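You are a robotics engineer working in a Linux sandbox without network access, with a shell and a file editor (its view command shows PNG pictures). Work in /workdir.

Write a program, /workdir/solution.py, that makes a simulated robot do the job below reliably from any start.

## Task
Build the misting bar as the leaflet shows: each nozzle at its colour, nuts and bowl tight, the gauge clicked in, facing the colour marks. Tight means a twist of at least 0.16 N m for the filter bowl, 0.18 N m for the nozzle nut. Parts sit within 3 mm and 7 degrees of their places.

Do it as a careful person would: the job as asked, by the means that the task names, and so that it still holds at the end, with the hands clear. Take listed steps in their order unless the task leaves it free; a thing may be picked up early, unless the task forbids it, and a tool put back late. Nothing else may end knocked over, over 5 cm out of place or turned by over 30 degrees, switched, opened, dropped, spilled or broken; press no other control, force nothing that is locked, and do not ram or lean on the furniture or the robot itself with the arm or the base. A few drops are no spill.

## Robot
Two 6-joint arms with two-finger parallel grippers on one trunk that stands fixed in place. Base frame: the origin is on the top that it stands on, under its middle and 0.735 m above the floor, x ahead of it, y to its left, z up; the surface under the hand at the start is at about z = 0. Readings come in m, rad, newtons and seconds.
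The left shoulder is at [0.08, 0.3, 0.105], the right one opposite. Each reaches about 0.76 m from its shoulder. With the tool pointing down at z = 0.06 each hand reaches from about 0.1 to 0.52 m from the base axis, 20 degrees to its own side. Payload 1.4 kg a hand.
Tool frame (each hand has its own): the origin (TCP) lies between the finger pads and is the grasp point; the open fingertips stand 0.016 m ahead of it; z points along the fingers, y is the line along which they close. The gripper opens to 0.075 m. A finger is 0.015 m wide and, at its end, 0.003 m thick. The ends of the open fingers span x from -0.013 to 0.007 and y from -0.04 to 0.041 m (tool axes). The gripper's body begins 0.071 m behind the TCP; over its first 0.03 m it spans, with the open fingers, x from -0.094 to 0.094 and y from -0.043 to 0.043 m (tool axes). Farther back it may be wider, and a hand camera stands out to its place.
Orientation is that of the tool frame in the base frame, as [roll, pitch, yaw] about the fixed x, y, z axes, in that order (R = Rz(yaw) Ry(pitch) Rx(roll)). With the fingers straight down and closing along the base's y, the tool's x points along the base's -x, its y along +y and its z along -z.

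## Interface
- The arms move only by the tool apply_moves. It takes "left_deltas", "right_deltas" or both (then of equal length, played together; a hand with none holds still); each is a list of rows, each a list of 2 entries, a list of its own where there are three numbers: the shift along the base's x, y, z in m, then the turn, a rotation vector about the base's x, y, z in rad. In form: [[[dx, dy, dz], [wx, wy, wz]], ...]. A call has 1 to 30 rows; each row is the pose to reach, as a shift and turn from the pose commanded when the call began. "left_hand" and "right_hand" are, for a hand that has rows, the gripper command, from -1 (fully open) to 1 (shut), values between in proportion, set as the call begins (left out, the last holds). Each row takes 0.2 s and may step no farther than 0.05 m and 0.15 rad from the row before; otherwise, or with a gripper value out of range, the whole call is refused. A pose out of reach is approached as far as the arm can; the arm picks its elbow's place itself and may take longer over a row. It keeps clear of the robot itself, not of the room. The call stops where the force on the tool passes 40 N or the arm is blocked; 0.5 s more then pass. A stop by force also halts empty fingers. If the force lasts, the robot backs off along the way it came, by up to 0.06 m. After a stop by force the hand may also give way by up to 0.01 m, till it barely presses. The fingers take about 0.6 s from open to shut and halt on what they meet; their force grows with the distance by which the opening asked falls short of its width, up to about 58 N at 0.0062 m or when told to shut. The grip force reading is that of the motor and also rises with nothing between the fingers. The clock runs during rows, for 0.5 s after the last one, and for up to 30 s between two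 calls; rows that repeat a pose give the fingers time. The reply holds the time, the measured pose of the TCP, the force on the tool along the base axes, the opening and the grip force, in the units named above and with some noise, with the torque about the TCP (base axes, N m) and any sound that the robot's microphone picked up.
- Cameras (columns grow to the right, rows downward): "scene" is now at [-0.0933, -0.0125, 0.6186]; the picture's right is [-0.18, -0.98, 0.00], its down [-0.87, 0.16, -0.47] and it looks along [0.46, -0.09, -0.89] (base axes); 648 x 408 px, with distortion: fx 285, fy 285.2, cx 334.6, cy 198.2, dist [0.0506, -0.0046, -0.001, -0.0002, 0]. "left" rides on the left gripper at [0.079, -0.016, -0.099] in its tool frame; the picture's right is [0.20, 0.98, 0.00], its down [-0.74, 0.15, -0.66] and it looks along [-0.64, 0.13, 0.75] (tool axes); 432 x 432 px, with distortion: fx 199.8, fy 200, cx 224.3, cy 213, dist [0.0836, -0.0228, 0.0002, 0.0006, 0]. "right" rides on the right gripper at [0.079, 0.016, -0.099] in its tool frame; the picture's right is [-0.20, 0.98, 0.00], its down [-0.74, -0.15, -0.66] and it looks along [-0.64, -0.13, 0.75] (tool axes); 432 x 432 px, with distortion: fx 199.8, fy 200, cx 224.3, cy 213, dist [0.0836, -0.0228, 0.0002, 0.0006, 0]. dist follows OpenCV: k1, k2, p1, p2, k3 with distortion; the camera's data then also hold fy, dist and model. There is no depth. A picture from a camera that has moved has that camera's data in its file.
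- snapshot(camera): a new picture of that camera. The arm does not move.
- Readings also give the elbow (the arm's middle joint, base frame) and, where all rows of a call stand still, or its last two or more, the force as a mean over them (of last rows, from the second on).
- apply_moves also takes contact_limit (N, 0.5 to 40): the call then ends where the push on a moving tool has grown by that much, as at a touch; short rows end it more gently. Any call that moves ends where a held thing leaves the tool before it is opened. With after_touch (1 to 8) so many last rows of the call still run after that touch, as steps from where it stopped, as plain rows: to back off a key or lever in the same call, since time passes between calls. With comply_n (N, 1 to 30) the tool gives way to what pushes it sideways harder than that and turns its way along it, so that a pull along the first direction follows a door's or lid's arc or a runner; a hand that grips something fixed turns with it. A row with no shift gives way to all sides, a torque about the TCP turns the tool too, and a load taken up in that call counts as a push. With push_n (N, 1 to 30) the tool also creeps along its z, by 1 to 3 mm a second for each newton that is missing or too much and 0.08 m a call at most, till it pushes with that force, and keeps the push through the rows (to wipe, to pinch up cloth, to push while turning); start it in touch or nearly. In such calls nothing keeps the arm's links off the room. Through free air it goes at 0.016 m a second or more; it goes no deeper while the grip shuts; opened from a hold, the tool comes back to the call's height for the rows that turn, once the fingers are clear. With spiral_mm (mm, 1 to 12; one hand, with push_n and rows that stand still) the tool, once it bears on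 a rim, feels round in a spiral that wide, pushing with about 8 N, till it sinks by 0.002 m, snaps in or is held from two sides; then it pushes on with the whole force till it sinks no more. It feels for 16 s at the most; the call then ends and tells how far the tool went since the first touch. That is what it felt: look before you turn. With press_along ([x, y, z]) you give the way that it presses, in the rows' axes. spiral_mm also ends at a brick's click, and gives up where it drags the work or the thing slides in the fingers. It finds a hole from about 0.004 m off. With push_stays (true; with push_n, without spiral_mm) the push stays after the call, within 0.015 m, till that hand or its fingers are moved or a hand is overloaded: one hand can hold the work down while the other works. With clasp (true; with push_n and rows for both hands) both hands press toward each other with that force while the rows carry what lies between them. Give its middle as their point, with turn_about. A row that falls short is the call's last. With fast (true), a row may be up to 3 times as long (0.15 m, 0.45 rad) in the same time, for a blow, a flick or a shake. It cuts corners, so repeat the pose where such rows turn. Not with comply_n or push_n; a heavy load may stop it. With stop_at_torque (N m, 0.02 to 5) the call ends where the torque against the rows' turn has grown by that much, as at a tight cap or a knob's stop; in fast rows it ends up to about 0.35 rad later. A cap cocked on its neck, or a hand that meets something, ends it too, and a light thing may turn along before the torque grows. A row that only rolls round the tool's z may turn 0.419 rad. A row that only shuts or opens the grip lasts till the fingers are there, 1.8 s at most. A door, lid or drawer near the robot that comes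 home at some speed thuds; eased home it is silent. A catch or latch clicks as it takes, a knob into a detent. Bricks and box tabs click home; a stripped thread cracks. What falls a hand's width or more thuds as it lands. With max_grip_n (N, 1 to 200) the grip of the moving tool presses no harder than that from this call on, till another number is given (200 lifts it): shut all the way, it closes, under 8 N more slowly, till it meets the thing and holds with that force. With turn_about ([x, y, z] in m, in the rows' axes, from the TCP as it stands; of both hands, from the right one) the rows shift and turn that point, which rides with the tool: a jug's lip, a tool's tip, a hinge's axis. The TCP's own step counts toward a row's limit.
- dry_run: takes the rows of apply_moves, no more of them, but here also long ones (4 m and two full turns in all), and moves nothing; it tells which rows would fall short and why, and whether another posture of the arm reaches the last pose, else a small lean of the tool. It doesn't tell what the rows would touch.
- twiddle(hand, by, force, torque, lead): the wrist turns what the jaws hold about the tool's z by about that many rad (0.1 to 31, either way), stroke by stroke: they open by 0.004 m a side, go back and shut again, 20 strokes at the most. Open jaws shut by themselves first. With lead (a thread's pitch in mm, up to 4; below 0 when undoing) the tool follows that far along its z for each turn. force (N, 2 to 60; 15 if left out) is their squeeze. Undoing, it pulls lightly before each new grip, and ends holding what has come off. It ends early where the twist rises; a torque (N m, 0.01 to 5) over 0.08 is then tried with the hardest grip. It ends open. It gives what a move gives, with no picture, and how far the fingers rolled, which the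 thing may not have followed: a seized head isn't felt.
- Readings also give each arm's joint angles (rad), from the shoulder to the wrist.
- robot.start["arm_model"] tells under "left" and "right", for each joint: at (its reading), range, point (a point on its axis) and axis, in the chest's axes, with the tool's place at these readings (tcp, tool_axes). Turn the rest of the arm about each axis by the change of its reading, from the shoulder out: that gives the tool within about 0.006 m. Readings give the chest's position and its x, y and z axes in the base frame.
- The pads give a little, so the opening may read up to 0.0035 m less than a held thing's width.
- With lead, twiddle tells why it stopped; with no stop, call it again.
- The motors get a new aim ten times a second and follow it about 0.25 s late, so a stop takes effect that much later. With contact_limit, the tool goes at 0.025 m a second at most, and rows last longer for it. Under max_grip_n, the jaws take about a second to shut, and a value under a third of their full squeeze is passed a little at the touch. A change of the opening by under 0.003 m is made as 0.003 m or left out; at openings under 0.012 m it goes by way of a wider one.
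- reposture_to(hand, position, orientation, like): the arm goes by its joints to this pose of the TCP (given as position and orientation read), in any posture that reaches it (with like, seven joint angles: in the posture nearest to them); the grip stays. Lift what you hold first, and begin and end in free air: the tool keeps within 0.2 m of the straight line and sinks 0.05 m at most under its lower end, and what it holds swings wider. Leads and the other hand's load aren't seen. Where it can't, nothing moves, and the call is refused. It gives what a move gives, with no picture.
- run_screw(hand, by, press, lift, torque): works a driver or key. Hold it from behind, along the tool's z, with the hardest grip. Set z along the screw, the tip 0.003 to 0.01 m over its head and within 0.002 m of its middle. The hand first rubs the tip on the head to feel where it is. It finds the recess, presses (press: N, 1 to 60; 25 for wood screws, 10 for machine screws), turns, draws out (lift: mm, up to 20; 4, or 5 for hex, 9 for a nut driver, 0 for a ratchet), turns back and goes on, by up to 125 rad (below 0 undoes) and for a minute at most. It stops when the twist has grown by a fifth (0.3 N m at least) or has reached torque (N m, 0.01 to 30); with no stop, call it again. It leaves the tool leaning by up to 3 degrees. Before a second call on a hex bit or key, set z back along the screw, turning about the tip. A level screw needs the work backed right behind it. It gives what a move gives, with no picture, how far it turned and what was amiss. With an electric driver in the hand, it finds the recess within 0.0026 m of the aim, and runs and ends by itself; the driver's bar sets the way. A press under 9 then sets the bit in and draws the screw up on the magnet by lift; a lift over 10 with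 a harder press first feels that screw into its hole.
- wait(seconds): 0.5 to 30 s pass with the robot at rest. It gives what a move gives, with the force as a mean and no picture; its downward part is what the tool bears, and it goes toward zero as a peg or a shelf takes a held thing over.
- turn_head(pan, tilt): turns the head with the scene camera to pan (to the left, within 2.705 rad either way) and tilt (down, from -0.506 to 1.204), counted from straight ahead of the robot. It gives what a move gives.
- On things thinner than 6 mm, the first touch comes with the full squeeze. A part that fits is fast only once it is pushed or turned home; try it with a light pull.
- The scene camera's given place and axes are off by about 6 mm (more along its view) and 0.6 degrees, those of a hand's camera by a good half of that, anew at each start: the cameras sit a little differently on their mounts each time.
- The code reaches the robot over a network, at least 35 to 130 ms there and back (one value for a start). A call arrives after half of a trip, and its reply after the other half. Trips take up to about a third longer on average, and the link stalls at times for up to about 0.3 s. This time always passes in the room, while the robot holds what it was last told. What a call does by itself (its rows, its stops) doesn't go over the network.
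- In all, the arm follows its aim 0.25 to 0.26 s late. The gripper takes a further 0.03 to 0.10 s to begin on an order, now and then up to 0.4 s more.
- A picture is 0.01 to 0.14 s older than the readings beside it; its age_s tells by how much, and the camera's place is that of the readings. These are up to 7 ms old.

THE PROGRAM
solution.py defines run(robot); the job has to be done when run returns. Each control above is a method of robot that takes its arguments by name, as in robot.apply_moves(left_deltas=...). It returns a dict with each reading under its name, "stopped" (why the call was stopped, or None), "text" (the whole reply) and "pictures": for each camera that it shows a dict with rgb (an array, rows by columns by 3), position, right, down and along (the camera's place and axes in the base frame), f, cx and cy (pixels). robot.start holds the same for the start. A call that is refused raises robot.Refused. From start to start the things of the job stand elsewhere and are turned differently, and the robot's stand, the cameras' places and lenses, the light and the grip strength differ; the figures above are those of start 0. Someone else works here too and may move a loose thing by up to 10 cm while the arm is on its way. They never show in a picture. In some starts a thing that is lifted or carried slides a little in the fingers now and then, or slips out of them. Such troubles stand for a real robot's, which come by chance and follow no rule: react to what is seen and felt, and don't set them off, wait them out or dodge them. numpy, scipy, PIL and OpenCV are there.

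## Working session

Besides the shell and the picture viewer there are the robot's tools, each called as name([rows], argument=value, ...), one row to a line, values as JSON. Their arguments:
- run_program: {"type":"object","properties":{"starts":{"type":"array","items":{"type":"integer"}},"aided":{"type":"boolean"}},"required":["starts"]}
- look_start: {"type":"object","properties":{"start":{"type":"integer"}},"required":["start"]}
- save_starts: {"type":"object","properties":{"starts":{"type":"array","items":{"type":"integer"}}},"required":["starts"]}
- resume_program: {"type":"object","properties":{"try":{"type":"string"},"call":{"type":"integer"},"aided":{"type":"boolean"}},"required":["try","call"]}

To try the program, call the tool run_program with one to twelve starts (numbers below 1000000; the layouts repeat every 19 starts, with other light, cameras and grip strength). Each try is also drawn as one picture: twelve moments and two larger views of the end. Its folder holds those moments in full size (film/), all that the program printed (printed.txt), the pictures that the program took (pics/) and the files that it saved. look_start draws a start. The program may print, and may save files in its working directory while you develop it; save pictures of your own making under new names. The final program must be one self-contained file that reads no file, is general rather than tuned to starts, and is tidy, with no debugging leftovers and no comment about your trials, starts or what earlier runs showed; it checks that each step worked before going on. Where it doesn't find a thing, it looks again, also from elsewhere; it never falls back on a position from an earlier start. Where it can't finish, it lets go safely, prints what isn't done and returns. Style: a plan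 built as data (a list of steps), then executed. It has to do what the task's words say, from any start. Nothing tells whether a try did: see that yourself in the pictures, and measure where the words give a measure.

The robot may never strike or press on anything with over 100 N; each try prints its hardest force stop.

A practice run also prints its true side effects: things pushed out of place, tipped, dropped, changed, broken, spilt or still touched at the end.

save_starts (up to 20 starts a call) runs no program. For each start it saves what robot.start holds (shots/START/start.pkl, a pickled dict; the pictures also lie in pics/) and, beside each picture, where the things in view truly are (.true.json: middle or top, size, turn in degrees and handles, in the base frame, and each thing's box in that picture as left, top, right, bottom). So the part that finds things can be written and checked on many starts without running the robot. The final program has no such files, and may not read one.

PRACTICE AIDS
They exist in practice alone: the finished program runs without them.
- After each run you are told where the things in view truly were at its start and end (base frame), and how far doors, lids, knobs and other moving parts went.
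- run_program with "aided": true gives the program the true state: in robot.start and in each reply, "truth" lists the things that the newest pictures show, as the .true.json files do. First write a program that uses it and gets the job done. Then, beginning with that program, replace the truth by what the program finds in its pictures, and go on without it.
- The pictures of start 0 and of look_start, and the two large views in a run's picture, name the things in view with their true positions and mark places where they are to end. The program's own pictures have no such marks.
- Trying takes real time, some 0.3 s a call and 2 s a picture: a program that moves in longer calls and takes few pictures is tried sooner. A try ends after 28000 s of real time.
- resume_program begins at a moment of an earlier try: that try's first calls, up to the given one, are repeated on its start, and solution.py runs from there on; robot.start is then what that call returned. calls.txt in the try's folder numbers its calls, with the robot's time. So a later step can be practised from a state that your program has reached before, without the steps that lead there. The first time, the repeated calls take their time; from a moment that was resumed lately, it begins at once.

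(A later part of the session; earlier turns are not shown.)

```bash
cd /workdir; cat src/devtrace.py dev/harness.py dev/ed.py dev/tl.py dev/cfg.json; cat src/m5*.py
```

```text
# development only: logging, overlays, truth comparison
import pickle,time,os,sys,copy
from m2_vision import *
np.set_printoptions(precision=3,suppress=True,linewidth=220)
class S: tiles=[]; views=[]; truth={}; clock=0; f=None; t0=time.time(); page=0; offset=np.zeros(3); calls=0; on=False; verbose=False
def log(*a):
    if not S.on: return
    if S.f is None: S.f=open('log.txt','w')
    print(f'[{S.calls} {S.clock:.0f}s c{time.process_time():.0f}]',*a,file=S.f,flush=True)
def mm(x): return (np.asarray(x)*1e3).round(1)
def draw(v,items,crop,size):
    im=np.clip(v.image,0,255).astype(np.uint8); x,y,r=[int(round(a)) for a in crop]; x=min(max(x,0),im.shape[1]-1); y=min(max(y,0),im.shape[0]-1)
    im=cv2.copyMakeBorder(im,r,r,r,r,0)[y:y+2*r,x:x+2*r]; o=np.array([x-r,y-r]); scale=size/(2*r); im=cv2.resize(im,(size,size),interpolation=cv2.INTER_CUBIC)
    for uv,c in items:
        for u in uv: cv2.circle(im,tuple(int(x) for x in np.round(np.clip(((u-o+.5)*scale-.5),-9e3,9e3)*8)),5,c,-1,cv2.LINE_AA,3)
    return im
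def shot(v,bodies,label,centre=None,radius=.04,size=256):
    if not S.on: return
    crop=(216,216,216) if centre is None else (*v.pixel(centre),min(radius*v.focal[0]/max((centre-v.pose.p)@v.pose.axis,.05),216))
    im=draw(v,[(v.pixel(b.pose(v.outline(b,list(bodies),3.).points)),c) for b,c in zip(bodies,[(255,0,255)]+[(0,255,255)]*20)],crop,size)[::-1,::-1].copy()
    for col,w in (((0,0,0),3),((255,255,0),1)): cv2.putText(im,f'{S.calls} {label}',(3,13),0,.42,col,w,cv2.LINE_AA)
    os.makedirs('tiles',exist_ok=True); cv2.imwrite(f'tiles/{S.page:04d}_{S.calls:04d}_{label.split()[0]}.jpg',im[:,:,::-1],[1,92]); S.page+=1
def keep(v):
    if not S.on: return
    os.makedirs('views',exist_ok=True); w=copy.copy(v); w.arm=None; w.hand=v.arm.hand; w.width=v.arm.width; w.image=None; w.raw=S.raw; w.gains=(v.image.sum((0,1))/S.raw.sum((0,1),dtype=np.float64)); w.truth=dict(S.seen); w.x=v.arm.rig.x.copy(); w.mount=v.arm.rig.mount
    w.state=[(p.kind.name,p.pose,p.seat) for p in S.bench.parts]; w.bar=S.bench.bar.pose; w.board=S.bench.board.pose; w.held=(v.arm.part.kind.name,v.arm.in_hand) if v.arm.part else None; w.offset=S.offset
    pickle.dump(w,open(f'views/{S.calls:04d}.pkl','wb'))
NAME={'thimble strainer':'strainer','nozzle nut':'nut','filter screen':'screen','filter bowl':'bowl','pressure gauge':'gauge'}
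RED=[(376,-8),(376,-58),(326,-58),(326,42),(376,42),(376,-58),(326,242),(376,-108),(376,-8),(376,-108),(376,-108),(376,-108),(376,-8),(376,192),(376,-8),(376,42),(376,-58),(376,-108),(376,-108)]
def to_true(): return Pose(np.r_[RED[int(os.getcwd().split('start')[-1].split('_')[0])%19],0]*1e-3)@S.bench.board.pose.inv
def compare(tag,part,pose=None):
    if not S.on: return
    pose=to_true()@(pose or part.pose); m=pose(part.model.centre); T=[t for t in list(S.seen.values())+list(S.truth.values()) if NAME.get(t['name'],t['name'].replace('mist ',''))==part.kind.name]
    t=min(T,key=lambda t:norm(np.array(t['centre'])-m)+(0 if t in S.seen.values() else .03)) if T else None
    log(tag,part.kind.name,mm(m),'tip %.0f'%(angle_between(pose.axis,Z)/DEG),*(('| err',mm(m-t['centre']),'tilt',t['tilt'],'yaw',t['yaw'],'true',mm(t['centre'])) if t else ()))
class Spy:
    def __init__(s,robot):
        S.robot=s; s.robot=robot; s.start=robot.start; s.Refused=robot.Refused; S.on=True; S.seen={}; s.take(robot.start)
    def take(s,r):
        S.clock=r.get('clock',S.clock)
        if r.get('pictures'):
            S.raw=list(r['pictures'].values())[0]['rgb']; T=r.get('truth') or []
            S.seen={i:t for i,t in enumerate(T)}
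            for t in T: S.truth[t['name'],round(t['centre'][0],2),round(t['centre'][1],2)]=t
    def __getattr__(s,n):
        def f(**k):
            r=getattr(s.robot,n)(**k); S.calls+=1; s.take(r); S.last=r
            extra=[l for l in r.get('text','').split('\n') if 'reach' in l or l and l.split(':')[0] not in r and not l.startswith(('left_','right_'))]
            if r.get('stopped') or (extra and n!='snapshot'): log('  <'+n+'>',r.get('stopped'),' / '.join(extra)[:400])
            return r
        return f
S.rec=[]
def record(arm):
    if S.on: S.rec.append((S.calls,arm.hand,arm.aim.copy(),arm.q.copy(),arm.force,arm.moment,arm.width))
def _ids():
    import m8_bench as B
    D={'kind '+k.name:k for k in B.KIT}; D.update({'model '+k.name:k.model for k in B.KIT}); D['robot']=S.robot; return D
def checkpoint(job,step):
    if not S.on: return
    log('=====',step.name); ids={id(v):k for k,v in _ids().items()}; b=job.bench; keep=b._terrain,b.finder; b._terrain=None,None; b.finder=None
    class P(pickle.Pickler):
        def persistent_id(s,o): return ids.get(id(o))
    os.makedirs('ckpt',exist_ok=True); P(open(f'ckpt/{S.calls:04d}.pkl','wb')).dump((job,S.truth,S.calls)); b._terrain,b.finder=keep
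    pickle.dump(S.rec,open('rec.pkl','wb'))
def restore(path):
    ids=_ids()
    class U(pickle.Unpickler):
        def persistent_load(s,k): return ids[k]
    job,S.truth,S.calls=U(open(path,'rb')).load(); S.bench=job.bench; job.bench.move_bar(job.bench.bar.pose); return job
import os; os.environ['OMP_NUM_THREADS']='1'; os.environ['OPENBLAS_NUM_THREADS']='1'
import sys; sys.path.insert(0,'/workdir/src')
from mb_job import *
import traceback,json
def run(robot):
    cv2.setNumThreads(1); spy=Spy(robot); cfg=json.load(open('/workdir/dev/cfg.json')); n=os.getcwd().split('start')[-1].split('_')[0]
    try:
        if cfg.get('resume'):
            job=restore('/workdir/runs/'+cfg['resume'])
        else:
            job=Job(spy); job.survey(); job.plan=make_plan(job.bench.marks)
        only=cfg.get('only',{}).get(n)
        if only:
            full=getattr(job,'full',job.plan); job.full=full; job.plan=[full[i] for i in only]
        job.work()
        log('undone',[s.name for s in job.plan if not job.done(s)])
    except Exception:
        log(traceback.format_exc()); print(traceback.format_exc()[-200:])
    pickle.dump(S.rec,open('rec.pkl','wb'))
def sub(f,a,b,n=1):
    import glob
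    f=glob.glob(f'/workdir/src/{f}*.py')[0]; s=open(f).read(); assert a in s,(f,a); open(f,'w').write(s.replace(a,b,n))
# contact sheet of tiles: tl.py RUN [pattern] [first] [count] [cols]
import sys,glob,cv2,numpy as np,re
a=sys.argv[1:]+[None]*5
F=[f for r in a[0].split(',') for f in sorted(glob.glob(f'/workdir/runs/*{r}/tiles/*.jpg')) if re.search(a[1] or '',f.split('/')[-1])]
n0=int(a[2] or 0); print(len(F)); F=F[n0:][:int(a[3] or 24)]; c=int(a[4] or 6)
T=[cv2.imread(f) for f in F]; T+=[T[0]*0]*(-len(T)%c)
cv2.imwrite('/workdir/pics/v.png',np.vstack([np.hstack(T[i:i+c]) for i in range(0,len(T),c)]))
{"only":{"0":[14,5,9,13],"7":[0,1,2,6],"1":[14,2,6],"4":[0,1],"6":[2,6,10],"2":[2,3,4,5,8]}}
from m4_rig import *  # dev
from devtrace import *  # dev

# ---------------------------------------------------------------- the lie of the land

class Terrain:
    """Height map of some bodies, for resting parts on them and for keeping the hands clear of them."""

    CELL, CORNER, SHAPE = 2 * MM, np.array([-0.25, -0.95]), (520, 950)
    MARGINS = np.array([0, 2, 4, 8, 14, 24]) * MM

    def __init__(self, bodies, walls=(), floor=0.0):
        self.walls = walls
        self.height = np.full(self.SHAPE, floor, np.float32)
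        for body in bodies:
            cells, tops = self._patch(body)
            self.height[cells] = np.maximum(self.height[cells], tops)
        self.core = cv2.erode(self.height, np.ones((3, 3), np.uint8))
        self._grown = None

    def _cell(self, points):
        return np.clip(np.rint((points[..., :2] - self.CORNER) / self.CELL).astype(int), 0, np.array(self.SHAPE) - 1)

    def _patch(self, body):
        points = body.pose(body.model.points)
        known = body.footprint
        if known is None or known[0].shape != points.shape or abs(known[0] - points).max() > 0.5 * MM:
            low, high = self._cell(points.min(0)), self._cell(points.max(0)) + 1
            grid = np.stack(np.meshgrid(*map(np.arange, low, high), indexing="ij"), -1)
            ground = np.c_[grid.reshape(-1, 2) * self.CELL + self.CORNER, np.zeros(grid.size // 2)]
            sky = points.mean(0) + 100 * Z
            rays = unit(ground - sky)
            depth = body.model.cast(body.pose.inv(sky), rays @ body.pose.R)[0]
            tops = np.maximum(sky[2] + np.minimum(depth, 200) * rays[:, 2], 0).reshape(grid.shape[:2])
            body.footprint = points, tuple(map(slice, low, high)), tops
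        return body.footprint[1:]

    def under(self, points):
        cell = self._cell(points)
        return self.core[cell[..., 0], cell[..., 1]]

    def settled(self, model, pose):
        """The pose raised or lowered until the model touches the ground."""
        points = pose(model.points)
        return pose.shifted(Z * (self.under(points) - points[:, 2]).max())

    def clearance(self, points):
        """How far each point is from the nearest thing, up to the widest margin; negative inside it."""
        if self._grown is None:
            sizes = 2 * np.rint(self.MARGINS / self.CELL).astype(int) + 1
            self._grown = np.stack([cv2.dilate(self.height, cv2.getStructuringElement(cv2.MORPH_ELLIPSE, (n, n)))
                                    for n in map(int, sizes)], -1)
        cell = self._cell(points)
        above = points[..., 2:].astype(np.float32) - self._grown[cell[..., 0], cell[..., 1]]
        return np.minimum(above, self.MARGINS.astype(np.float32)).max(-1)


# ---------------------------------------------------------------- finding parts by their colours and shapes

# Log brightness, log red/green and log blue/green of each material, then their spreads.
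LOOKS = {
    "wood": (4.95, 0.175, -0.27, 0.27, 0.04, 0.05), "table": (4.95, -0.14, -0.07, 0.3, 0.05, 0.04),
    "stain": (4.8, -0.05, -0.16, 0.25, 0.07, 0.07), "rack": (4.55, 0.235, -0.28, 0.4, 0.05, 0.07),
    "hole": (3.8, 0.2, -0.22, 0.45, 0.09, 0.1), "plate": (4.75, 0, 0, 0.4, 0.05, 0.05),
    "pipe": (5.05, 0, 0, 0.3, 0.04, 0.04), "bore": (4.3, 0, 0, 0.45, 0.06, 0.06),
    "black": (3.9, 0.02, 0, 0.38, 0.07, 0.07), "pit": (3.4, 0.04, -0.03, 0.5, 0.13, 0.13),
    "red": (4.5, 0.88, -0.07, 0.3, 0.22, 0.1), "yellow": (4.75, 0.18, -1.1, 0.25, 0.07, 0.27),
    "green": (4.5, -0.62, -0.48, 0.3, 0.16, 0.13), "blue": (4.65, -0.45, 0.53, 0.3, 0.13, 0.12),
    "orange": (4.75, 0.56, -0.57, 0.3, 0.1, 0.16), "seal": (4.35, 0.65, -0.18, 0.3, 0.17, 0.09),
    "white": (5.3, 0.025, -0.04, 0.24, 0.035, 0.045), "gauze": (4.5, 0.05, -0.06, 0.32, 0.05, 0.06),
    "mesh": (5.0, 0.015, -0.025, 0.33, 0.04, 0.055), "band": (5.0, 0.035, -0.075, 0.3, 0.04, 0.05),
    "glass": (4.95, -0.06, 0.02, 0.25, 0.045, 0.055), "brass": (4.25, 0.33, -0.95, 0.35, 0.1, 0.27),
}
STRAY = np.float32(1.0)


class Patch:
    """A sampled part of a picture, with the evidence that each material gives against what is known to be there."""

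    def __init__(self, view, world, centre, half, stride):
        self.view, self.stride = view, stride
        steps = [c + stride * np.arange(-int(h / stride), int(h / stride) + 1) for c, h in zip(centre, half)]
        self.uv = np.stack(np.meshgrid(*steps), -1)
        self.shape = self.uv.shape[:2]
        self.rays = view.ray(self.uv.reshape(-1, 2))
        colour = np.log(sum(view.sample(self.uv + stride * np.array(e)) for e in
                            itertools.product((-0.25, 0.25), repeat=2)) / 4 + 12)
        self.features = np.stack([colour.mean(-1), colour[..., 0] - colour[..., 1], colour[..., 2] - colour[..., 1]], -1)
        depth, _, _, material, _ = view.cast(world + view.robot, self.rays)
        self.depth, material = depth.reshape(self.shape), material.reshape(self.shape)
        blur = np.ones((2 * int(np.ceil(2.5 / stride)) + 1,) * 2, np.uint8)
        self._density = {}
        self.known = np.zeros(self.shape, np.float32)
        self.seen = view.inside(self.uv, 0)
        for m in np.unique(material):
            name, near = list(PALETTE)[m], cv2.dilate((material == m).astype(np.uint8), blur) > 0
            if name in ("unknown", "finger"):
                self.seen &= ~near
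            else:
                for look in {"table": ("table", "stain"), "rack": ("rack", "wood")}.get(name, (name,)):
                    self.known = np.maximum(self.known, near * self.density(look))

    def density(self, name):
        if name not in self._density:
            mean, spread = np.float32(LOOKS[name][:3]), np.float32(LOOKS[name][3:])
            off = (((self.features - mean) / spread) ** 2).sum(-1)
            self._density[name] = (1 + off / 8) ** -5.5 / spread.prod()
        return self._density[name]

    def evidence(self, m):
        """From -1, where the picture shows what was known already, to 1, where it shows this material instead."""
        ratio = (self.density(list(PALETTE)[m]) + STRAY) / (self.known + STRAY)
        return np.clip(np.log(ratio) / 2.5, -1, 1) * self.seen

    def paint(self, model, pose):
        """The model's material at each sample where it would show, else -1."""
        depth, piece, _ = model.cast(pose.inv(self.view.pose.p), self.rays @ pose.R)
        shows = depth.reshape(self.shape) < self.depth + 3 * MM
        return np.where(shows, model.material[piece].reshape(self.shape), -1)

    def match(self, model, pose):
        """Best summed evidence for the model near this pose, and the pose shifted there."""
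        paint = self.paint(model, pose)
        rows, columns = np.nonzero(paint >= 0)
        if len(rows) < 4:
            return -np.inf, pose
        cut = paint[rows.min():rows.max() + 1, columns.min():columns.max() + 1]
        total = sum(cv2.matchTemplate(self.evidence(m), np.float32(cut == m), cv2.TM_CCORR) for m in np.unique(cut[cut >= 0]))
        row, column = np.unravel_index(total.argmax(), total.shape)
        middle = pose(model.centre)
        uv = self.view.pixel(middle) + self.stride * np.array([column - columns.min(), row - rows.min()])
        return total.max(), pose.shifted(self.view.at_height(uv, middle[2]) - middle)

    def verdict(self, model, pose):
        """Summed evidence, the samples that show the model, and the share of its surroundings that look as expected."""
        paint = self.paint(model, pose)
        shows = (paint >= 0) & self.seen
        total = sum(self.evidence(m)[paint == m].sum() for m in np.unique(paint[shows]))
        grown = [cv2.dilate(np.uint8(paint >= 0), np.ones((n, n), np.uint8)) > 0 for n in (5, 11)]
        around = grown[1] & ~grown[0] & self.seen
        return total, shows.sum(), (self.known[around] > 3 * STRAY).mean() if around.any() else 1.0


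@dataclass(eq=False)
class Part(Body):
    """A part of the kit. seat: its pose in the bar's frame once it is fitted. perch: a pose in which it is propped."""
    kind: Kind = None
    sure: float = 0.0
    seat: Pose = None
    perch: Pose = None

    @property
    def middle(self):
        return self.pose(self.model.centre)

    @property
    def tip(self):
        return angle_between(self.pose.axis, Z)


def patch_around(view, world, middle, radius, samples=15):
    half = radius * view.focal[0] / max((middle - view.pose.p) @ view.pose.R[:, 2], 0.05)
    return Patch(view, world, view.pixel(middle), (half, half), max(half / samples, 1.0))


def exposure(view, part, world):
    """Share of the part that the view shows unhidden."""
    points = part.pose(part.model.points[::5])
    ahead = (points - view.pose.p) @ view.pose.R[:, 2] > 0.04
    depth = view.cast([b for b in world if b is not part] + view.robot, unit(points - view.pose.p))[0]
    return (ahead & view.inside(view.pixel(points), 4) & (depth > norm(points - view.pose.p, axis=1) - 6 * MM)).mean()


def judge(part, views, world):
    """Evidence for the part in square millimetres, its mean per sample, and how ordinary its surroundings look."""
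    others = [b for b in world if b is not part]
    area = total = count = 0
    ordinary = []
    for view in views:
        patch = patch_around(view, others, part.middle, 1.5 * part.model.girth)
        evidence, shown, around = patch.verdict(part.model, part.pose)
        area += evidence * (patch.stride * norm(part.middle - view.pose.p) / view.focal[0] / MM) ** 2
        total, count = total + evidence, count + shown
        ordinary.append(around)
    return area / len(views), total / max(count, 8), np.mean(ordinary)


class Finder:
    """Tells which loose part lies at a place and how, given the ground that it may rest on."""

    def __init__(self, ground, board):
        self.ground, self.board = ground, board

    def sockets(self, kind):
        """Where the foot of such a part is when it stands in one of its holes on the board."""
        return self.board.pose((np.reshape(kind.sockets, (-1, 3)) - kind.sunk * Z) * MM)

    def rest_of(self, part):
        """The nearest pose in which the part could be at rest, and how firmly to believe in it."""
        pose = part.pose
        if part.perch:
            return part.perch, (0.002, 0.002, 0.002, 0.06, 0.06, 0.5)
        if part.tip < 12 * DEG:
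            upright = pose.turned(turn_onto(pose.axis, Z), part.middle)
            for place in self.sockets(part.kind):
                if norm((place - upright.p)[:2]) < 6 * MM:
                    return Pose(place, upright.R), (0.002, 0.002, 0.001, 0.06, 0.06, 0.5)
            if part.tip < 5 * DEG:
                return self.ground.settled(part.model, upright), (0.004, 0.004, 0.001, 0.03, 0.03, 0.5)
        return self.ground.settled(part.model, pose), (0.004, 0.004, 0.0015, 0.12, 0.12, 0.3)

    def refine(self, part, views, world, reaches=((6, 4), (3, 2), (2,))):
        for reach in reaches:
            anchor, sigmas = self.rest_of(part)
            fit = fit_body(part, views, world, stiffness(sigmas), reach, anchor)
        return fit

    def guesses(self, kind, patch, middle):
        """For each way of resting, the best matching poses of this kind around a point seen in the patch."""
        view, centre = patch.view, kind.model.centre

        def match(R, socket):
            if socket is not None:
                return patch.match(kind.model, Pose(socket, R))
            place = middle
            for _ in range(2):
                pose = self.ground.settled(kind.model, Pose(place - R @ centre, R))
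                place = view.at_height(view.pixel(middle), pose(centre)[2])
            return patch.match(kind.model, pose.shifted(place - pose(centre)))

        rests = [(about(Y, tip * DEG), None) for tip in kind.rests] + [(about(X, 68 * DEG), None)] * (not kind.round)
        for socket in self.sockets(kind):
            if norm(view.at_height(view.pixel(middle), socket[2] + centre[2]) - socket - centre) < 0.02:
                rests.append((np.eye(3), socket))
        for rest, socket in rests:
            if kind.round and abs(rest[2, 2]) > 0.99:
                yield match(rest, socket)
                continue
            step = 30 * DEG
            best = max((match(about(Z, yaw) @ rest, socket) for yaw in np.arange(12) * step), key=lambda m: m[0])
            for step in (step / 2, step / 4):
                best = max([best] + [match(about(Z, yaw) @ best[1].R, socket) for yaw in (-step, step)], key=lambda m: m[0])
            yield best

    def follow_up(self, part, view, world, reach=0.012):
        """Finds a known part again near where it was. Returns how sure that is."""
        score, pose = patch_around(view, world, part.middle, part.model.girth + reach, 40).match(part.model, part.pose)
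        if score > 3 and not part.perch:
            part.pose = pose
        self.appraise(part, [view], world)
        return part.sure

    def appraise(self, part, views, world):
        """Fits the part to the views that show it. Returns its worth, and sets how sure it is."""
        usable = [view for view in views if exposure(view, part, world) > 0.65]
        part.sure = 0.0
        if not usable:
            return 0.0
        fit = self.refine(part, usable, world)
        area, mean, ordinary = judge(part, usable, world)
        part.sure = min(fit.quality / (0.42 if len(usable) > 1 else 0.52), mean / 0.35, ordinary / 0.55)
        log("   app", part.kind.name, mm(part.middle), round(part.tip / DEG), len(usable), np.round([area, mean, ordinary, fit.quality], 2)) if S.verbose else 0  # dev
        return max(area, 0) * fit.quality

    def identify(self, kinds, middle, views, world, reach=0.008):
        """The part of one of these kinds that best explains the views near a point, or None."""
        patch = patch_around(views[0], world, middle, 1.5 * max(k.model.girth for k in kinds) + reach, 24)
        guesses = sorted(((score, kind, pose) for kind in kinds for score, pose in self.guesses(kind, patch, middle)),
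                         key=lambda g: -g[0])
        parts = [Part(kind.model, pose, kind=kind) for score, kind, pose in guesses[:6] if score > max(0.55 * guesses[0][0], 3)]
        worths = [self.appraise(part, views, world) * (part.sure > 0.7) for part in parts]
        return parts[np.argmax(worths)] if any(worths) else None

    def blobs(self, kinds, view, world):
        """Places where the view shows something new in the colours of these kinds, with the kinds that may be there."""
        size = np.array(view.image.shape[1::-1])
        patch = Patch(view, world, size / 2, size / 2 - 2, 2.0)
        place = view.pose.p + patch.rays.reshape(*patch.shape, 3) * patch.depth[..., None]
        within = (patch.depth < 0.8) & (place[..., 0] > -0.12) & (place[..., 0] < 0.7) & (abs(place[..., 1]) < 0.8)
        groups = {}
        for kind in kinds:
            groups.setdefault(kind.shade, []).append(kind)
        found = []
        for shade, group in groups.items():
            new = np.uint8(within & (np.max([patch.evidence(MATERIAL[name]) for name in shade], 0) > 0.6))
            count, labels, stats, centres = cv2.connectedComponentsWithStats(
                cv2.morphologyEx(new, cv2.MORPH_OPEN, np.ones((2, 2), np.uint8)))
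            for i in range(1, count):
                uv = patch.uv[0, 0] + patch.stride * (centres[i] - 0.5)
                depth = np.median(patch.depth[labels == i])
                area = stats[i, cv2.CC_STAT_AREA] * (patch.stride * depth / view.focal[0] / MM) ** 2
                if 50 < area < 9000:
                    found.append((area, view.pose.p + view.ray(uv) * (depth - 15 * MM), group))
        return [f[1:] for f in sorted(found, key=lambda f: -f[0])]
```

```bash
cd /workdir; grep -n "=====\|^\s*[0-9.]* *#" runs/012_start6/log.txt | head; wc -l runs/012_*/log.txt; awk 'NR>60' runs/012_start6/log.txt | cut -c1-230 | tail -n 110
```

```text
54:[70 197s c46] ===== strainer in the red port
110:[122 278s c56] ===== red nozzle on its strainer
135:[150 319s c60] ===== nut screwed over the red nozzle
   673 runs/012_start0/log.txt
   465 runs/012_start1/log.txt
   233 runs/012_start2/log.txt
    64 runs/012_start4/log.txt
   227 runs/012_start6/log.txt
   274 runs/012_start7/log.txt
  1936 total
[132 293s c58] held 0.50 [ 0.4  0.2 -0.3] [0.  0.7 0. ] red nozzle [246.9 -75.3  45.5] tip 2 | err [ 0.9 -1.3 -0.5] tilt 1 yaw 59.0 true [246. -74.  46.]
[134 297s c58] held 0.48 [ 0.  -0.   0.1] [0.  0.1 0. ] red nozzle [323.3 242.2 110.8] tip 3 | err [ 2.3 -0.8 -0.2] tilt 3 yaw 65.0 true [321. 243. 111.]
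[134 297s c58]    sight 0.76 898 [-0.  -0.3  0.1] [-0.06 -0.06 -0.  ]
[134 297s c58]   over [-2.3  0.7  0. ] turn 0.2
[137 299s c58] held 0.48 [ 0.3 -0.1 -0.1] [ 0.1  0.7 -0.1] red nozzle [323.5 242.1 101.8] tip 1 | err [ 2.5 -0.9 -0.2] tilt 1 yaw 65.0 true [321. 243. 102.]
[137 299s c58]    sight 0.77 935 [ 0.4 -0.4  0.1] [ 0.04 -0.07  0.03]
[137 299s c58]   line up [ 2.8 -0.9] 3.1 tip 0.5
[140 309s c59]    trim [ 2.8 -0.9] [3, 5] [ 1.5 -0.2] [3, 5] [ 1.7 -0.2] [3, 5] [0.8 0. ]
[141 309s c59] held 0.47 [-0.2  0.  -0. ] [-0.  -0.4  0. ] red nozzle [325.8 241.4 101.8] tip 1 | err [ 1.8 -0.6 -1.2] tilt 2 yaw 65.0 true [324. 242. 103.]
[141 309s c59]    sight 0.77 921 [-0.  -0.4 -0.1] [ 0.05 -0.03 -0.07]
[141 309s c59]   line up [-0.1 -0. ] 3.4 tip 0.8
[144 313s c59]   tap 0 sunk 3.9 [-0.7 -0.2 -3.9] bearing 2.0
[145 313s c59] held 0.47 [-0.3 -0.1  0. ] [ 0.1 -0.6 -0. ] red nozzle [325.9 241.   94.8] tip 0 | err [ 1.9 -1.  -0.2] tilt 0 yaw 65.0 true [324. 242.  95.]
[145 313s c59]    sight 0.77 944 [ 0.2 -0.7  0.1] [-0.01 -0.09 -0.08]
[150 319s c60]    sight 0.78 848 [-0.3 -0.5 -0.2] [ 0.   -0.04 -0.05]
[150 319s c60]    sight 0.71 514 [-0.2 -0.4 -0.2] [-0.06  0.03 -0.05]
[150 319s c60] inspect 0.66 [-0.9  0.3  0.5] red nozzle [325.2 242.3  95.4] tip 0 | err [ 1.2  0.3 -0.6] tilt 0 yaw 65.0 true [324. 242.  96.]
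[150 319s c60] ===== nut screwed over the red nozzle
[150 319s c61] --- leg left tilt 10 style 1 total 0.4 [0.79 0.64 1.34 0.98 1.6  0.08] goal
[152 324s c61] cal left 0.48 230 [0.9] 16 0 
[152 324s c61] recheck 1.82 nut [363.1  -1.3  19.1] tip 0 | err [ 1.1 -0.3 -0.9] tilt 0 yaw -95.0 true [362.  -1.  20.]
[154 326s c61] last 0.97 nut [362.4  -2.2  19.1] tip 0 | err [ 0.4 -1.2 -0.9] tilt 0 yaw -95.0 true [362.  -1.  20.]
[156 332s c61]    trim [-0.7 -3.4] [3, 4] [ 1.1 -1. ] [3] [-0.2  0.2]
[159 336s c61] pick at [ 0.6 -0.   0.1] [-0.2  0.8 -0.1]
[160 337s c61] gripped 0.0282 0.0285
[162 339s c62] held 0.94 [ 0.5 -0.1 -0.8] [ 0.1  0.2 -0. ] nut [363.1  -1.3  42.8] tip 1 | err [ 1.1 -0.3 -0.2] tilt 1 yaw -95.0 true [362.  -1.  43.]
[164 342s c62] held 0.85 [0.1 0.1 0.4] [ 0.   0.9 -0. ] nut [325.7 242.6 132.8] tip 9 | err [ 1.7 -0.4 -0.2] tilt 10 yaw -92.0 true [324. 243. 133.]
[164 342s c62]    sight 0.79 914 [-0.3 -0.3 -0.5] [-0.06 -0.05  0.01]
[164 342s c62]   over [ 1.5  0.8 -0. ] turn 1.0
[167 344s c62] held 0.87 [-0.  -0.1  0. ] [ 0.1 -0.1 -0. ] nut [326.5 242.5 123.3] tip 7 | err [ 1.5 -0.5  0.3] tilt 8 yaw -92.0 true [325. 243. 123.]
[167 344s c62]    sight 0.77 951 [ 0.2 -0.2 -0. ] [-0.01 -0.1   0.08]
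[167 344s c62]   line up [-0.8 -0.7] 34.0 tip 7.0
[170 347s c63] held 0.87 [-0.3  0.  -0.2] [-0.3 -1.2  0.1] nut [327.  242.4 102.5] tip 3 | err [ 1.  -0.6  0.5] tilt 3 yaw -92.0 true [326. 243. 102.]
[170 347s c63]    sight 0.76 984 [ 0.2 -0.2  0. ] [-0.01 -0.11  0.06]
[170 347s c63]   line up [-0.6 -0.7] 13.1 tip 3.4
[171 351s c63]    trim [-0.6 -0.7] [5] [0.1 0.2] [0.1 0.2]
[172 351s c63] held 0.85 [ 0.   0.  -0.1] [ 0.1  0.1 -0. ] nut [327.  241.8 102.4] tip 3 | err [ 2.  -0.2  0.4] tilt 3 yaw -91.0 true [325. 242. 102.]
[172 351s c63]    sight 0.76 990 [ 0.6 -0.2 -0.2] [ 0.02 -0.08 -0.03]
[172 351s c63]   line up [-0.2 -0. ] 13.2 tip 3.1
[175 355s c63]   tap 0 sunk 2.9 [-0.9 -0.2 -2.9] bearing 2.0
[176 355s c63] held 0.87 [ 0.  -0.1  0.1] [-0.2 -1.   0. ] nut [326.1 242.   86.1] tip 1 | err [1.1 0.  0.1] tilt 0 yaw -91.0 true [325. 242.  86.]
[176 355s c64]    sight 0.77 992 [ 0.2  0.  -0.1] [ 0.02 -0.1  -0.05]
[181 362s c64]    sight 0.78 940 [ 0.  -0.5 -0.1] [-0.06 -0.07  0.02]
[181 362s c64]    sight 0.75 467 [ 0.  -0.5 -0.1] [-0.08  0.05 -0.05]
[181 362s c65] inspect 0.76 [-0.3  0.   0.3] nut [326.1 242.1  86.2] tip 2 | err [1.1 0.1 0.2] tilt 0 yaw -91.0 true [325. 242.  86.]
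[181 362s c65] stroke left 205 tilt 0
[184 370s c65]    sight 0.81 596 [ 0.4  0.4 -0.3] [-0.   -0.08 -0.02]
[185 372s c65]   at [-0.7  1.1 -1.4]
[185 372s c65]    trim [ 0.6 -1.1] [ 0.6 -1.1]
[187 380s c65]   stroke 0 12 0.0275 0.0272 [-1.1 -1.  -2.9] lag [  8. -16.  20. -11. -10. -18.] [ 4.4 -0.8  3.2] [0.   0.11 0.09] None
[189 382s c65]    nut [326.3 242.   85.5] tip 1 | err [ 1.3 -0.   0.5] tilt 0 yaw 68.0 true [325. 242.  85.]
[190 388s c65]   at [-0.1  1.8 -1.9]
[190 388s c65]    trim [-0.1 -1.8] [-0.1 -1.8]
[192 396s c65]   stroke 1 12 0.0287 0.0286 [-1.4 -1.6 -3.1] lag [  5. -13.  17.  -5. -17. -31.] [4.6 0.2 3.5] [-0.14 -0.06  0.1 ] None
[194 397s c65]    nut [326.5 242.   83.8] tip 1 | err [ 1.5  0.  -0.2] tilt 0 yaw -131.0 true [325. 242.  84.]
[195 404s c65]   at [-0.2  1.3 -2. ]
[195 404s c65]    trim [ 0.  -1.3] [ 0.  -1.3]
[197 412s c66]   stroke 2 12 0.0275 0.0272 [-1.3 -1.1 -3. ] lag [  6. -15.  18.  -8. -20. -25.] [ 3.  -1.1  2.2] [-0.04 -0.26  0.1 ] None
[199 413s c66]    nut [326.4 242.2  82.9] tip 1 | err [ 1.4  0.2 -0.1] tilt 0 yaw 30.0 true [325. 242.  83.]
[200 420s c66]   at [ 0.8  0.9 -2.6]
[200 420s c66]    trim [-1.  -0.9] [-1.  -0.9]
[202 427s c66]   stroke 3 12 0.0286 0.0286 [-1.2 -0.9 -3.8] lag [  8. -14.  15.  -5. -18. -18.] [ 5.4 -0.2  2.5] [-0.08  0.1   0.1 ] None
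[204 428s c66]    nut [326.6 242.1  82.4] tip 1 | err [1.6 0.1 0.4] tilt 0 yaw -169.0 true [325. 242.  82.]
[205 435s c66]   at [ 1.1  1.5 -1.9]
[205 435s c66]    trim [-1.3 -1.5] [-1.3 -1.5]
[207 443s c66]   stroke 4 12 0.0277 0.0274 [-1.2 -1.3 -3.2] lag [  5. -11.  14.  -3. -20. -20.] [4.7 0.1 4.1] [-0.01  0.29  0.07] None
[209 444s c66]    nut [326.5 242.2  81.7] tip 1 | err [1.5 0.2 0.7] tilt 0 yaw -6.0 true [325. 242.  81.]
[210 451s c66]   at [ 0.   1.3 -1.3]
[210 451s c66]    trim [-0.1 -1.3] [-0.1 -1.3]
[212 459s c66]   stroke 5 12 0.0286 0.0281 [-1.2 -1.5 -2.8] lag [  6. -12.  16.  -5. -17. -25.] [2.6 0.8 2. ] [-0.13 -0.1   0.09] None
[214 460s c66]    nut [326.4 242.3  80.7] tip 1 | err [1.4 0.3 0.7] tilt 0 yaw 153.0 true [325. 242.  80.]
[215 466s c66]   at [-0.3  1.4 -1.7]
[215 466s c66]    trim [ 0.2 -1.4] [ 0.2 -1.4]
[217 474s c66]   stroke 6 12 0.0275 0.0283 [-1.4 -1.5 -3.4] lag [  7. -14.  16.  -4. -15. -33.] [ 4.2 -1.1  3.4] [0.13 0.07 0.23] None
[219 476s c66]    nut [326.4 242.3  80.4] tip 1 | err [1.4 0.3 1.4] tilt 0 yaw 84.0 true [325. 242.  79.]
[220 482s c66]   at [-0.1  1.6 -1.8]
[220 482s c66]    trim [-0.1 -1.6] [-0.1 -1.6]
[222 490s c66]   stroke 7 12 0.0278 0.0241 [-5.2 -9.2 -2.9] lag [ -2. -10.  21. -14.  19. -28.] [ 3.5 -3.5  2.8] [0.05 0.04 0.11] None
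[224 491s c67]    nut [326.1 242.5  79.3] tip 1 | err [1.1 0.5 0.3] tilt 0 yaw 83.0 true [325. 242.  79.]
[226 499s c67]   at [ 0.   1.  -1.5]
[226 499s c67]    trim [-0.1 -1. ] [-0.1 -1. ]
[228 506s c67]   stroke 8 12 0.0278 0.0283 [ 2.3  7.5 -3.3] lag [ 17. -15.  10.   5. -55. -31.] [5.4 1.7 1.1] [ 0.04 -0.11  0.21] None
[230 508s c67]    nut [326.2 242.6  78.6] tip 1 | err [ 1.2  0.6 -0.4] tilt 0 yaw 82.0 true [325. 242.  79.]
[231 514s c67]   at [ 0.7  0.7 -2.3]
[231 514s c67]    trim [-0.8 -0.7] [-0.8 -0.7]
[233 520s c67]   <apply_moves> stopped in row 12 (left hand): the held thing left the tool; the commanded pose is now the measured one 
[233 520s c67]   stroke 9 12 0.028 0.0 [20.6  2.2 -3.8] lag [0. 0. 0. 0. 0. 0.] [ 0.3  0.5 -0.2] [ 0.04  0.05 -0.02] stopped in row 12 (left hand): the held thing left the tool; the commanded pose is now the measured one
[235 521s c67]    nut [326.3 241.8  79.5] tip 2 | err [ 1.3 -0.2  0.5] tilt 0 yaw 82.0 true [325. 242.  79.]
[237 531s c67]   at [-2.8 -0.2 -1.3]
[238 534s c67]    trim [2.7 0.2] [3, 4] [0.  0.6]
[240 542s c67]   stroke 10 20 0.0277 0.028 [-1.2 -0.8 -2.7] lag [ -3. -11.  13.   1.  -4. -53.] [ 4.6 -1.9  2.6] [-0.06  0.03  0.32] None
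[242 544s c67]    nut [326.1 241.8  80. ] tip 1 | err [ 1.1 -0.2  1. ] tilt 0 yaw 80.0 true [325. 242.  79.]
[243 550s c67]   at [-2.9 -0.5 -0.8]
[244 554s c67]    trim [2.8 0.5] [3, 4] [-1.1  0.7]
[246 561s c67]   stroke 11 30 0.0275 0.0274 [-1.8 -2.7 -2.1] lag [ -7. -10.  16.   1.   1. -70.] [ 4.1 -2.4  4.2] [ 0.01 -0.02  0.53] None
[248 562s c67]    nut [326.1 241.8  80.3] tip 1 | err [ 1.1 -0.2  1.3] tilt 0 yaw 75.0 true [325. 242.  79.]
[250 570s c67]   at [-2.   0.9 -1. ]
[251 573s c67]    trim [ 1.9 -0.9] [3, 4] [0.2 1.1]
[253 578s c67]   <apply_moves> stopped in row 17 (left hand): the held thing left the tool; the commanded pose is now the measured one 
[253 578s c67]   stroke 12 45 0.0277 0.0 [ 17.3 -10.7  -3.2] lag [0. 0. 0. 0. 0. 0.] [ 0.1 -0.4 -0.9] [-0.08 -0.03 -0.07] stopped in row 17 (left hand): the held thing left the tool; the commanded pose is now the measured one
[255 580s c68]    nut [326.2 242.6  80.5] tip 1 | err [1.2 0.6 1.5] tilt 0 yaw 71.0 true [325. 242.  79.]
[257 589s c68]   at [-1.6  6.1  0.1]
[258 592s c68]    trim [ 1.6 -6.1] [3, 4] [ 2.1 -2.9]
[260 597s c68]   <apply_moves> stopped in row 12 (left hand): the held thing left the tool; the commanded pose is now the measured one 
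[260 597s c68]   stroke 13 58 0.0277 0.0 [18.2  8.4 -0.5] lag [0. 0. 0. 0. 0. 0.] [0.5 0.3 0.1] [ 0.03 -0.01 -0.05] stopped in row 12 (left hand): the held thing left the tool; the commanded pose is now the measured one
[262 599s c68]    nut [326.3 241.7  79.1] tip 1 | err [ 1.3 -0.3  0.1] tilt 0 yaw 68.0 true [325. 242.  79.]
[269 614s c68]    sight 0.84 591 [ 0.   0.2 -0.6] [-0.02 -0.03 -0.07]
[269 614s c68]    sight 0.78 436 [-0.8 -0.8 -0.2] [-0.04  0.07 -0.02]
[269 614s c69] inspect 0.77 [-0.1  0.1 -5.5] nut [326.1 242.   80.4] tip 2 | err [1.1 0.  1.4] tilt 0 yaw 68.0 true [325. 242.  79.]
[269 614s c69] undone []
```

```bash
cd /workdir; grep -n "=====\|!!!" runs/012_start0/log.txt | head -20; grep -n "stroke\|push\|<apply\|   nut \[" runs/012_start0/log.txt | cut -c1-230 | head -64
```

```text
47:[55 133s c42] ===== gauge clicked in, facing the marks
92:[106 216s c46] ===== strainer in the blue port
145:[156 304s c56] ===== blue nozzle on its strainer
172:[180 337s c61] ===== nut screwed over the blue nozzle
270:[304 638s c68] !!! the bar has moved
272:[312 654s c70] ===== nut screwed over the blue nozzle
347:[410 926s c75] !!! the nut is not in its place
348:[410 926s c75] ===== nut screwed over the blue nozzle
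502:[527 1131s c89] !!! the nut does not go in
505:[534 1140s c89] ===== nut screwed over the blue nozzle
513:[543 1158s c89] !!! the fingers missed the nut
514:[543 1158s c90] ===== nut screwed over the blue nozzle
672:[663 1374s c102] !!! the nut does not go in
73:[85 201s c44]   push 4 -1.0 [ 0.  -0.  -0.6] [ 0.  0. -0.] [ 4.8 -4.2  8.4]
75:[87 202s c45]   push 8 -0.7 [ 0.1 -0.   0.1] [-0.1 -0.1  0. ] [ 1.9 -1.6  8.7]
77:[89 203s c45]   push 12 -1.4 [-0.3  0.2 -0.7] [ 0.  0. -0.] [-0.4  1.2 10.1]
79:[91 204s c45]   push 16 -2.1 [ 0.  -0.  -0.9] [ 0.   0.1 -0. ] [-0.1  0.  14.4]
81:[93 206s c45]   push 20 -3.4 [-0.   0.  -1.5] [0.1 0.1 0. ] [ 0.2  0.6 19.3]
83:[95 207s c45]   push 25 -5.4 [-1.3  1.  -2.2] [ 0.2  0.3 -0. ] [ 1.4 -1.3 24.3]
85:[97 208s c45]   push 30 -10.0 [-0.6  0.3 -4.8] [ 0.4  0.5 -0. ] [-2.5  1.7 27.1]
87:[99 209s c45]   push 35 -10.9 [ 0.1  0.2 -1. ] [0. 0. 0.] [-0.7 -0.3 34.2]
204:[217 390s c65] stroke right 205 tilt 0
208:[222 404s c65]   stroke 0 12 0.0282 0.0279 [-0.4  0.7 -2.8] lag [ -5. -14.  20.  -7.   3.  26.] [3.9 1.4 2.7] [-0.12 -0.16  0.09] None
209:[224 405s c65]    nut [ 376.2 -175.9   84.3] tip 0 | err [ 1.2  0.1 -0.7] tilt 0 yaw -108.0 true [ 375. -176.   85.]
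212:[227 420s c65]   stroke 1 12 0.0285 0.0282 [-0.3  0.6 -3.9] lag [ -5. -16.  18.  -5.   2.  19.] [4.4 3.4 2.2] [-0.16  0.03  0.07] None
213:[229 421s c65]    nut [ 376.1 -175.8   83.3] tip 0 | err [ 1.1  0.2 -0.7] tilt 0 yaw 53.0 true [ 375. -176.   84.]
216:[232 436s c65]   stroke 2 12 0.0279 0.0273 [-0.4  1.  -3.9] lag [ -5. -17.  18.  -5.   5.  26.] [3.3 2.1 3.2] [-0.09 -0.17  0.05] None
217:[234 437s c66]    nut [ 376.2 -175.8   82.3] tip 0 | err [ 1.2  0.2 -0.7] tilt 0 yaw -149.0 true [ 375. -176.   83.]
220:[237 451s c66]   stroke 3 12 0.0285 0.0282 [-0.2 -0.1 -3.5] lag [ -5. -14.  18.  -6.  -2.  23.] [4.5 2.1 3.1] [-0.13 -0.09  0.06] None
221:[239 452s c66]    nut [ 376.2 -175.7   81.4] tip 0 | err [ 1.2  0.3 -0.6] tilt 0 yaw 12.0 true [ 375. -176.   82.]
224:[242 467s c66]   stroke 4 12 0.0276 0.0273 [-0.3 -0.5 -4.2] lag [ -4. -16.  18.  -6.   8.  22.] [4.7 2.2 2.7] [-0.07  0.11  0.07] None
225:[244 468s c66]    nut [ 376.3 -175.7   81.4] tip 0 | err [1.3 0.3 0.4] tilt 0 yaw 173.0 true [ 375. -176.   81.]
228:[247 482s c66]   stroke 5 12 0.0285 0.0288 [-0.3  0.2 -4.8] lag [ -8. -14.  12.   1.  18.  21.] [4.4 2.2 1.7] [-0.05 -0.04  0.07] None
229:[249 484s c66]    nut [ 376.  -175.7   79.4] tip 1 | err [ 1.   0.3 -0.6] tilt 0 yaw -26.0 true [ 375. -176.   80.]
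232:[252 498s c66]   stroke 6 12 0.0279 0.0285 [-0.7  1.3 -4.5] lag [ -8. -21.  21.  -7.  12.  33.] [3.9 2.1 1.3] [0.09 0.01 0.23] None
233:[254 499s c66]    nut [ 376.1 -175.7   79.2] tip 1 | err [1.1 0.3 0.2] tilt 0 yaw -94.0 true [ 375. -176.   79.]
236:[257 514s c66]   stroke 7 12 0.0276 0.0285 [-1.5  5.9 -3.9] lag [-14. -23.  23.  -6.  16.  32.] [4.1 4.5 2.4] [-0.12 -0.03  0.21] None
237:[259 515s c66]    nut [ 375.9 -175.6   78.1] tip 1 | err [ 0.9  0.4 -0.9] tilt 0 yaw -95.0 true [ 375. -176.   79.]
240:[262 527s c66]   <apply_moves> stopped in row 16 (right hand): the held thing left the tool; the commanded pose is now the measured one 
241:[262 527s c66]   stroke 8 12 0.0273 0.0141 [15.8  5.6 -3.7] lag [0. 0. 0. 0. 0. 0.] [1.1 0.5 0.3] [0.03 0.04 0.07] stopped in row 16 (right hand): the held thing left the tool; the commanded pose is now the measured one
242:[264 528s c67]    nut [ 375.7 -174.6   78.1] tip 2 | err [ 0.7  1.4 -0.9] tilt 0 yaw -95.0 true [ 375. -176.   79.]
245:[268 543s c67]   <apply_moves> stopped in row 16 (right hand): the held thing left the tool; the commanded pose is now the measured one 
246:[268 543s c67]   stroke 9 12 0.0276 0.0 [19.8  4.8 -4.2] lag [0. 0. 0. 0. 0. 0.] [-1.1 -0.6 -0.7] [ 0.   -0.02 -0.02] stopped in row 16 (right hand): the held thing left the tool; the commanded pose is now the measured one
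247:[270 545s c67]    nut [ 375.6 -174.6   78.5] tip 1 | err [ 0.6  1.4 -0.5] tilt 0 yaw -96.0 true [ 375. -176.   79.]
250:[275 562s c67]   <apply_moves> stopped in row 15 (right hand): the held thing left the tool; the commanded pose is now the measured one 
251:[275 562s c67]   stroke 10 20 0.0276 0.0114 [16.   5.8 -4.3] lag [0. 0. 0. 0. 0. 0.] [2.9 0.6 0. ] [0.04 0.1  0.1 ] stopped in row 15 (right hand): the held thing left the tool; the commanded pose is now the measured one
252:[277 564s c67]    nut [ 375.4 -174.1   78. ] tip 2 | err [ 0.4  1.9 -1. ] tilt 0 yaw -97.0 true [ 375. -176.   79.]
255:[281 580s c67]   <apply_moves> stopped in row 19 (right hand): the held thing left the tool; the commanded pose is now the measured one 
256:[281 580s c67]   stroke 11 30 0.027 0.0006 [17.5 -5.2 -7.2] lag [0. 0. 0. 0. 0. 0.] [ 0.5 -1.  -0.9] [-0.01 -0.02 -0.01] stopped in row 19 (right hand): the held thing left the tool; the commanded pose is now the measured one
257:[283 581s c67]    nut [ 374.9 -174.8   77. ] tip 2 | err [ 1.9  1.2 -2. ] tilt 0 yaw -100.0 true [ 373. -176.   79.]
260:[288 599s c67]   <apply_moves> stopped in row 16 (right hand): the held thing left the tool; the commanded pose is now the measured one 
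261:[288 599s c67]   stroke 12 45 0.0273 0.0006 [17.   5.9 -4. ] lag [0. 0. 0. 0. 0. 0.] [ 0.8  0.3 -0.2] [ 0.01 -0.05 -0.03] stopped in row 16 (right hand): the held thing left the tool; the commanded pose is now the measured one
262:[290 601s c67]    nut [ 374.9 -175.    76.7] tip 2 | err [ 2.9  1.  -2.3] tilt 0 yaw -108.0 true [ 372. -176.   79.]
265:[295 619s c67]   <apply_moves> stopped in row 17 (right hand): the held thing left the tool; the commanded pose is now the measured one 
266:[295 619s c67]   stroke 13 58 0.0276 0.0 [14.3  7.2 -3.8] lag [0. 0. 0. 0. 0. 0.] [-2.9 -1.  -0.9] [ 0.04 -0.1  -0.08] stopped in row 17 (right hand): the held thing left the tool; the commanded pose is now the measured one
267:[297 620s c67]    nut [ 374.7 -174.7   75.2] tip 2 | err [ 3.7  2.3 -3.8] tilt 0 yaw -114.0 true [ 371. -177.   79.]
273:[312 654s c70] stroke right 205 tilt 0
277:[318 674s c71]   stroke 0 12 0.0288 0.0273 [-0.  -1.3 -3.6] lag [ -0. -12.  14.  -2.  -1.  30.] [6.  1.5 3.6] [-0.06  0.11  0.19] None
278:[320 675s c71]    nut [ 371.6 -175.5   82.7] tip 0 | err [0.6 1.5 3.7] tilt 0 yaw -114.0 true [ 371. -177.   79.]
281:[323 688s c71]   <apply_moves> stopped in row 13 (right hand): the held thing left the tool; the commanded pose is now the measured one 
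282:[323 688s c71]   stroke 1 12 0.0285 0.0 [17.5 10.9 -3.6] lag [0. 0. 0. 0. 0. 0.] [-0.1 -0.1 -0.1] [-0.09  0.07  0.02] stopped in row 13 (right hand): the held thing left the tool; the commanded pose is now the measured one
283:[325 689s c71]    nut [ 371.6 -176.    78.8] tip 0 | err [ 1.6  1.  -0.2] tilt 0 yaw -114.0 true [ 370. -177.   79.]
286:[329 704s c71]   <apply_moves> stopped in row 14 (right hand): the held thing left the tool; the commanded pose is now the measured one 
287:[329 704s c71]   stroke 2 12 0.0288 0.0 [17.4 10.7 -4.2] lag [0. 0. 0. 0. 0. 0.] [-0.6 -0.4 -1.1] [ 0.   -0.04 -0.01] stopped in row 14 (right hand): the held thing left the tool; the commanded pose is now the measured one
288:[331 706s c71]    nut [ 371.4 -176.    78.7] tip 0 | err [ 1.4  1.  -0.3] tilt 0 yaw -114.0 true [ 370. -177.   79.]
291:[336 724s c71]   <apply_moves> stopped in row 13 (right hand): the held thing left the tool; the commanded pose is now the measured one 
292:[336 724s c71]   stroke 3 12 0.0285 0.0003 [17.1 11.  -5.9] lag [0. 0. 0. 0. 0. 0.] [0.8 0.  0.1] [0.   0.02 0.  ] stopped in row 13 (right hand): the held thing left the tool; the commanded pose is now the measured one
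293:[338 726s c71]    nut [ 371.2 -175.8   78.2] tip 0 | err [ 1.2  1.2 -0.8] tilt 0 yaw -114.0 true [ 370. -177.   79.]
296:[342 741s c72]   <apply_moves> stopped in row 17 (right hand): the held thing left the tool; the commanded pose is now the measured one 
297:[342 741s c72]   stroke 4 12 0.0285 0.0 [19.3  1.1 -4.3] lag [0. 0. 0. 0. 0. 0.] [-1.5 -0.4 -0.9] [-0.03 -0.04 -0.05] stopped in row 17 (right hand): the held thing left the tool; the commanded pose is now the measured one
298:[344 742s c72]    nut [ 371.2 -175.4   76.2] tip 0 | err [ 1.2  1.6 -2.8] tilt 0 yaw -114.0 true [ 370. -177.   79.]
301:[349 761s c72]   <apply_moves> stopped in row 16 (right hand): the held thing left the tool; the commanded pose is now the measured one 
302:[349 761s c72]   stroke 5 12 0.0285 0.0156 [15.9  5.  -3.2] lag [0. 0. 0. 0. 0. 0.] [-1.6  0.3 -1. ] [-0.03  0.   -0.04] stopped in row 16 (right hand): the held thing left the tool; the commanded pose is now the measured one
303:[351 762s c72]    nut [ 371.2 -175.1   78.1] tip 0 | err [ 1.2  1.9 -0.9] tilt 0 yaw -113.0 true [ 370. -177.   79.]
306:[356 780s c72]   <apply_moves> stopped in row 14 (right hand): the held thing left the tool; the commanded pose is now the measured one 
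307:[356 780s c72]   stroke 6 12 0.0285 0.0 [14.9 10.  -4. ] lag [0. 0. 0. 0. 0. 0.] [-3.1  0.  -0.8] [ 0.04 -0.08  0.04] stopped in row 14 (right hand): the held thing left the tool; the commanded pose is now the measured one
308:[358 781s c72]    nut [ 371.4 -175.8   77.5] tip 0 | err [ 2.4  1.2 -1.5] tilt 0 yaw -113.0 true [ 369. -177.   79.]
```

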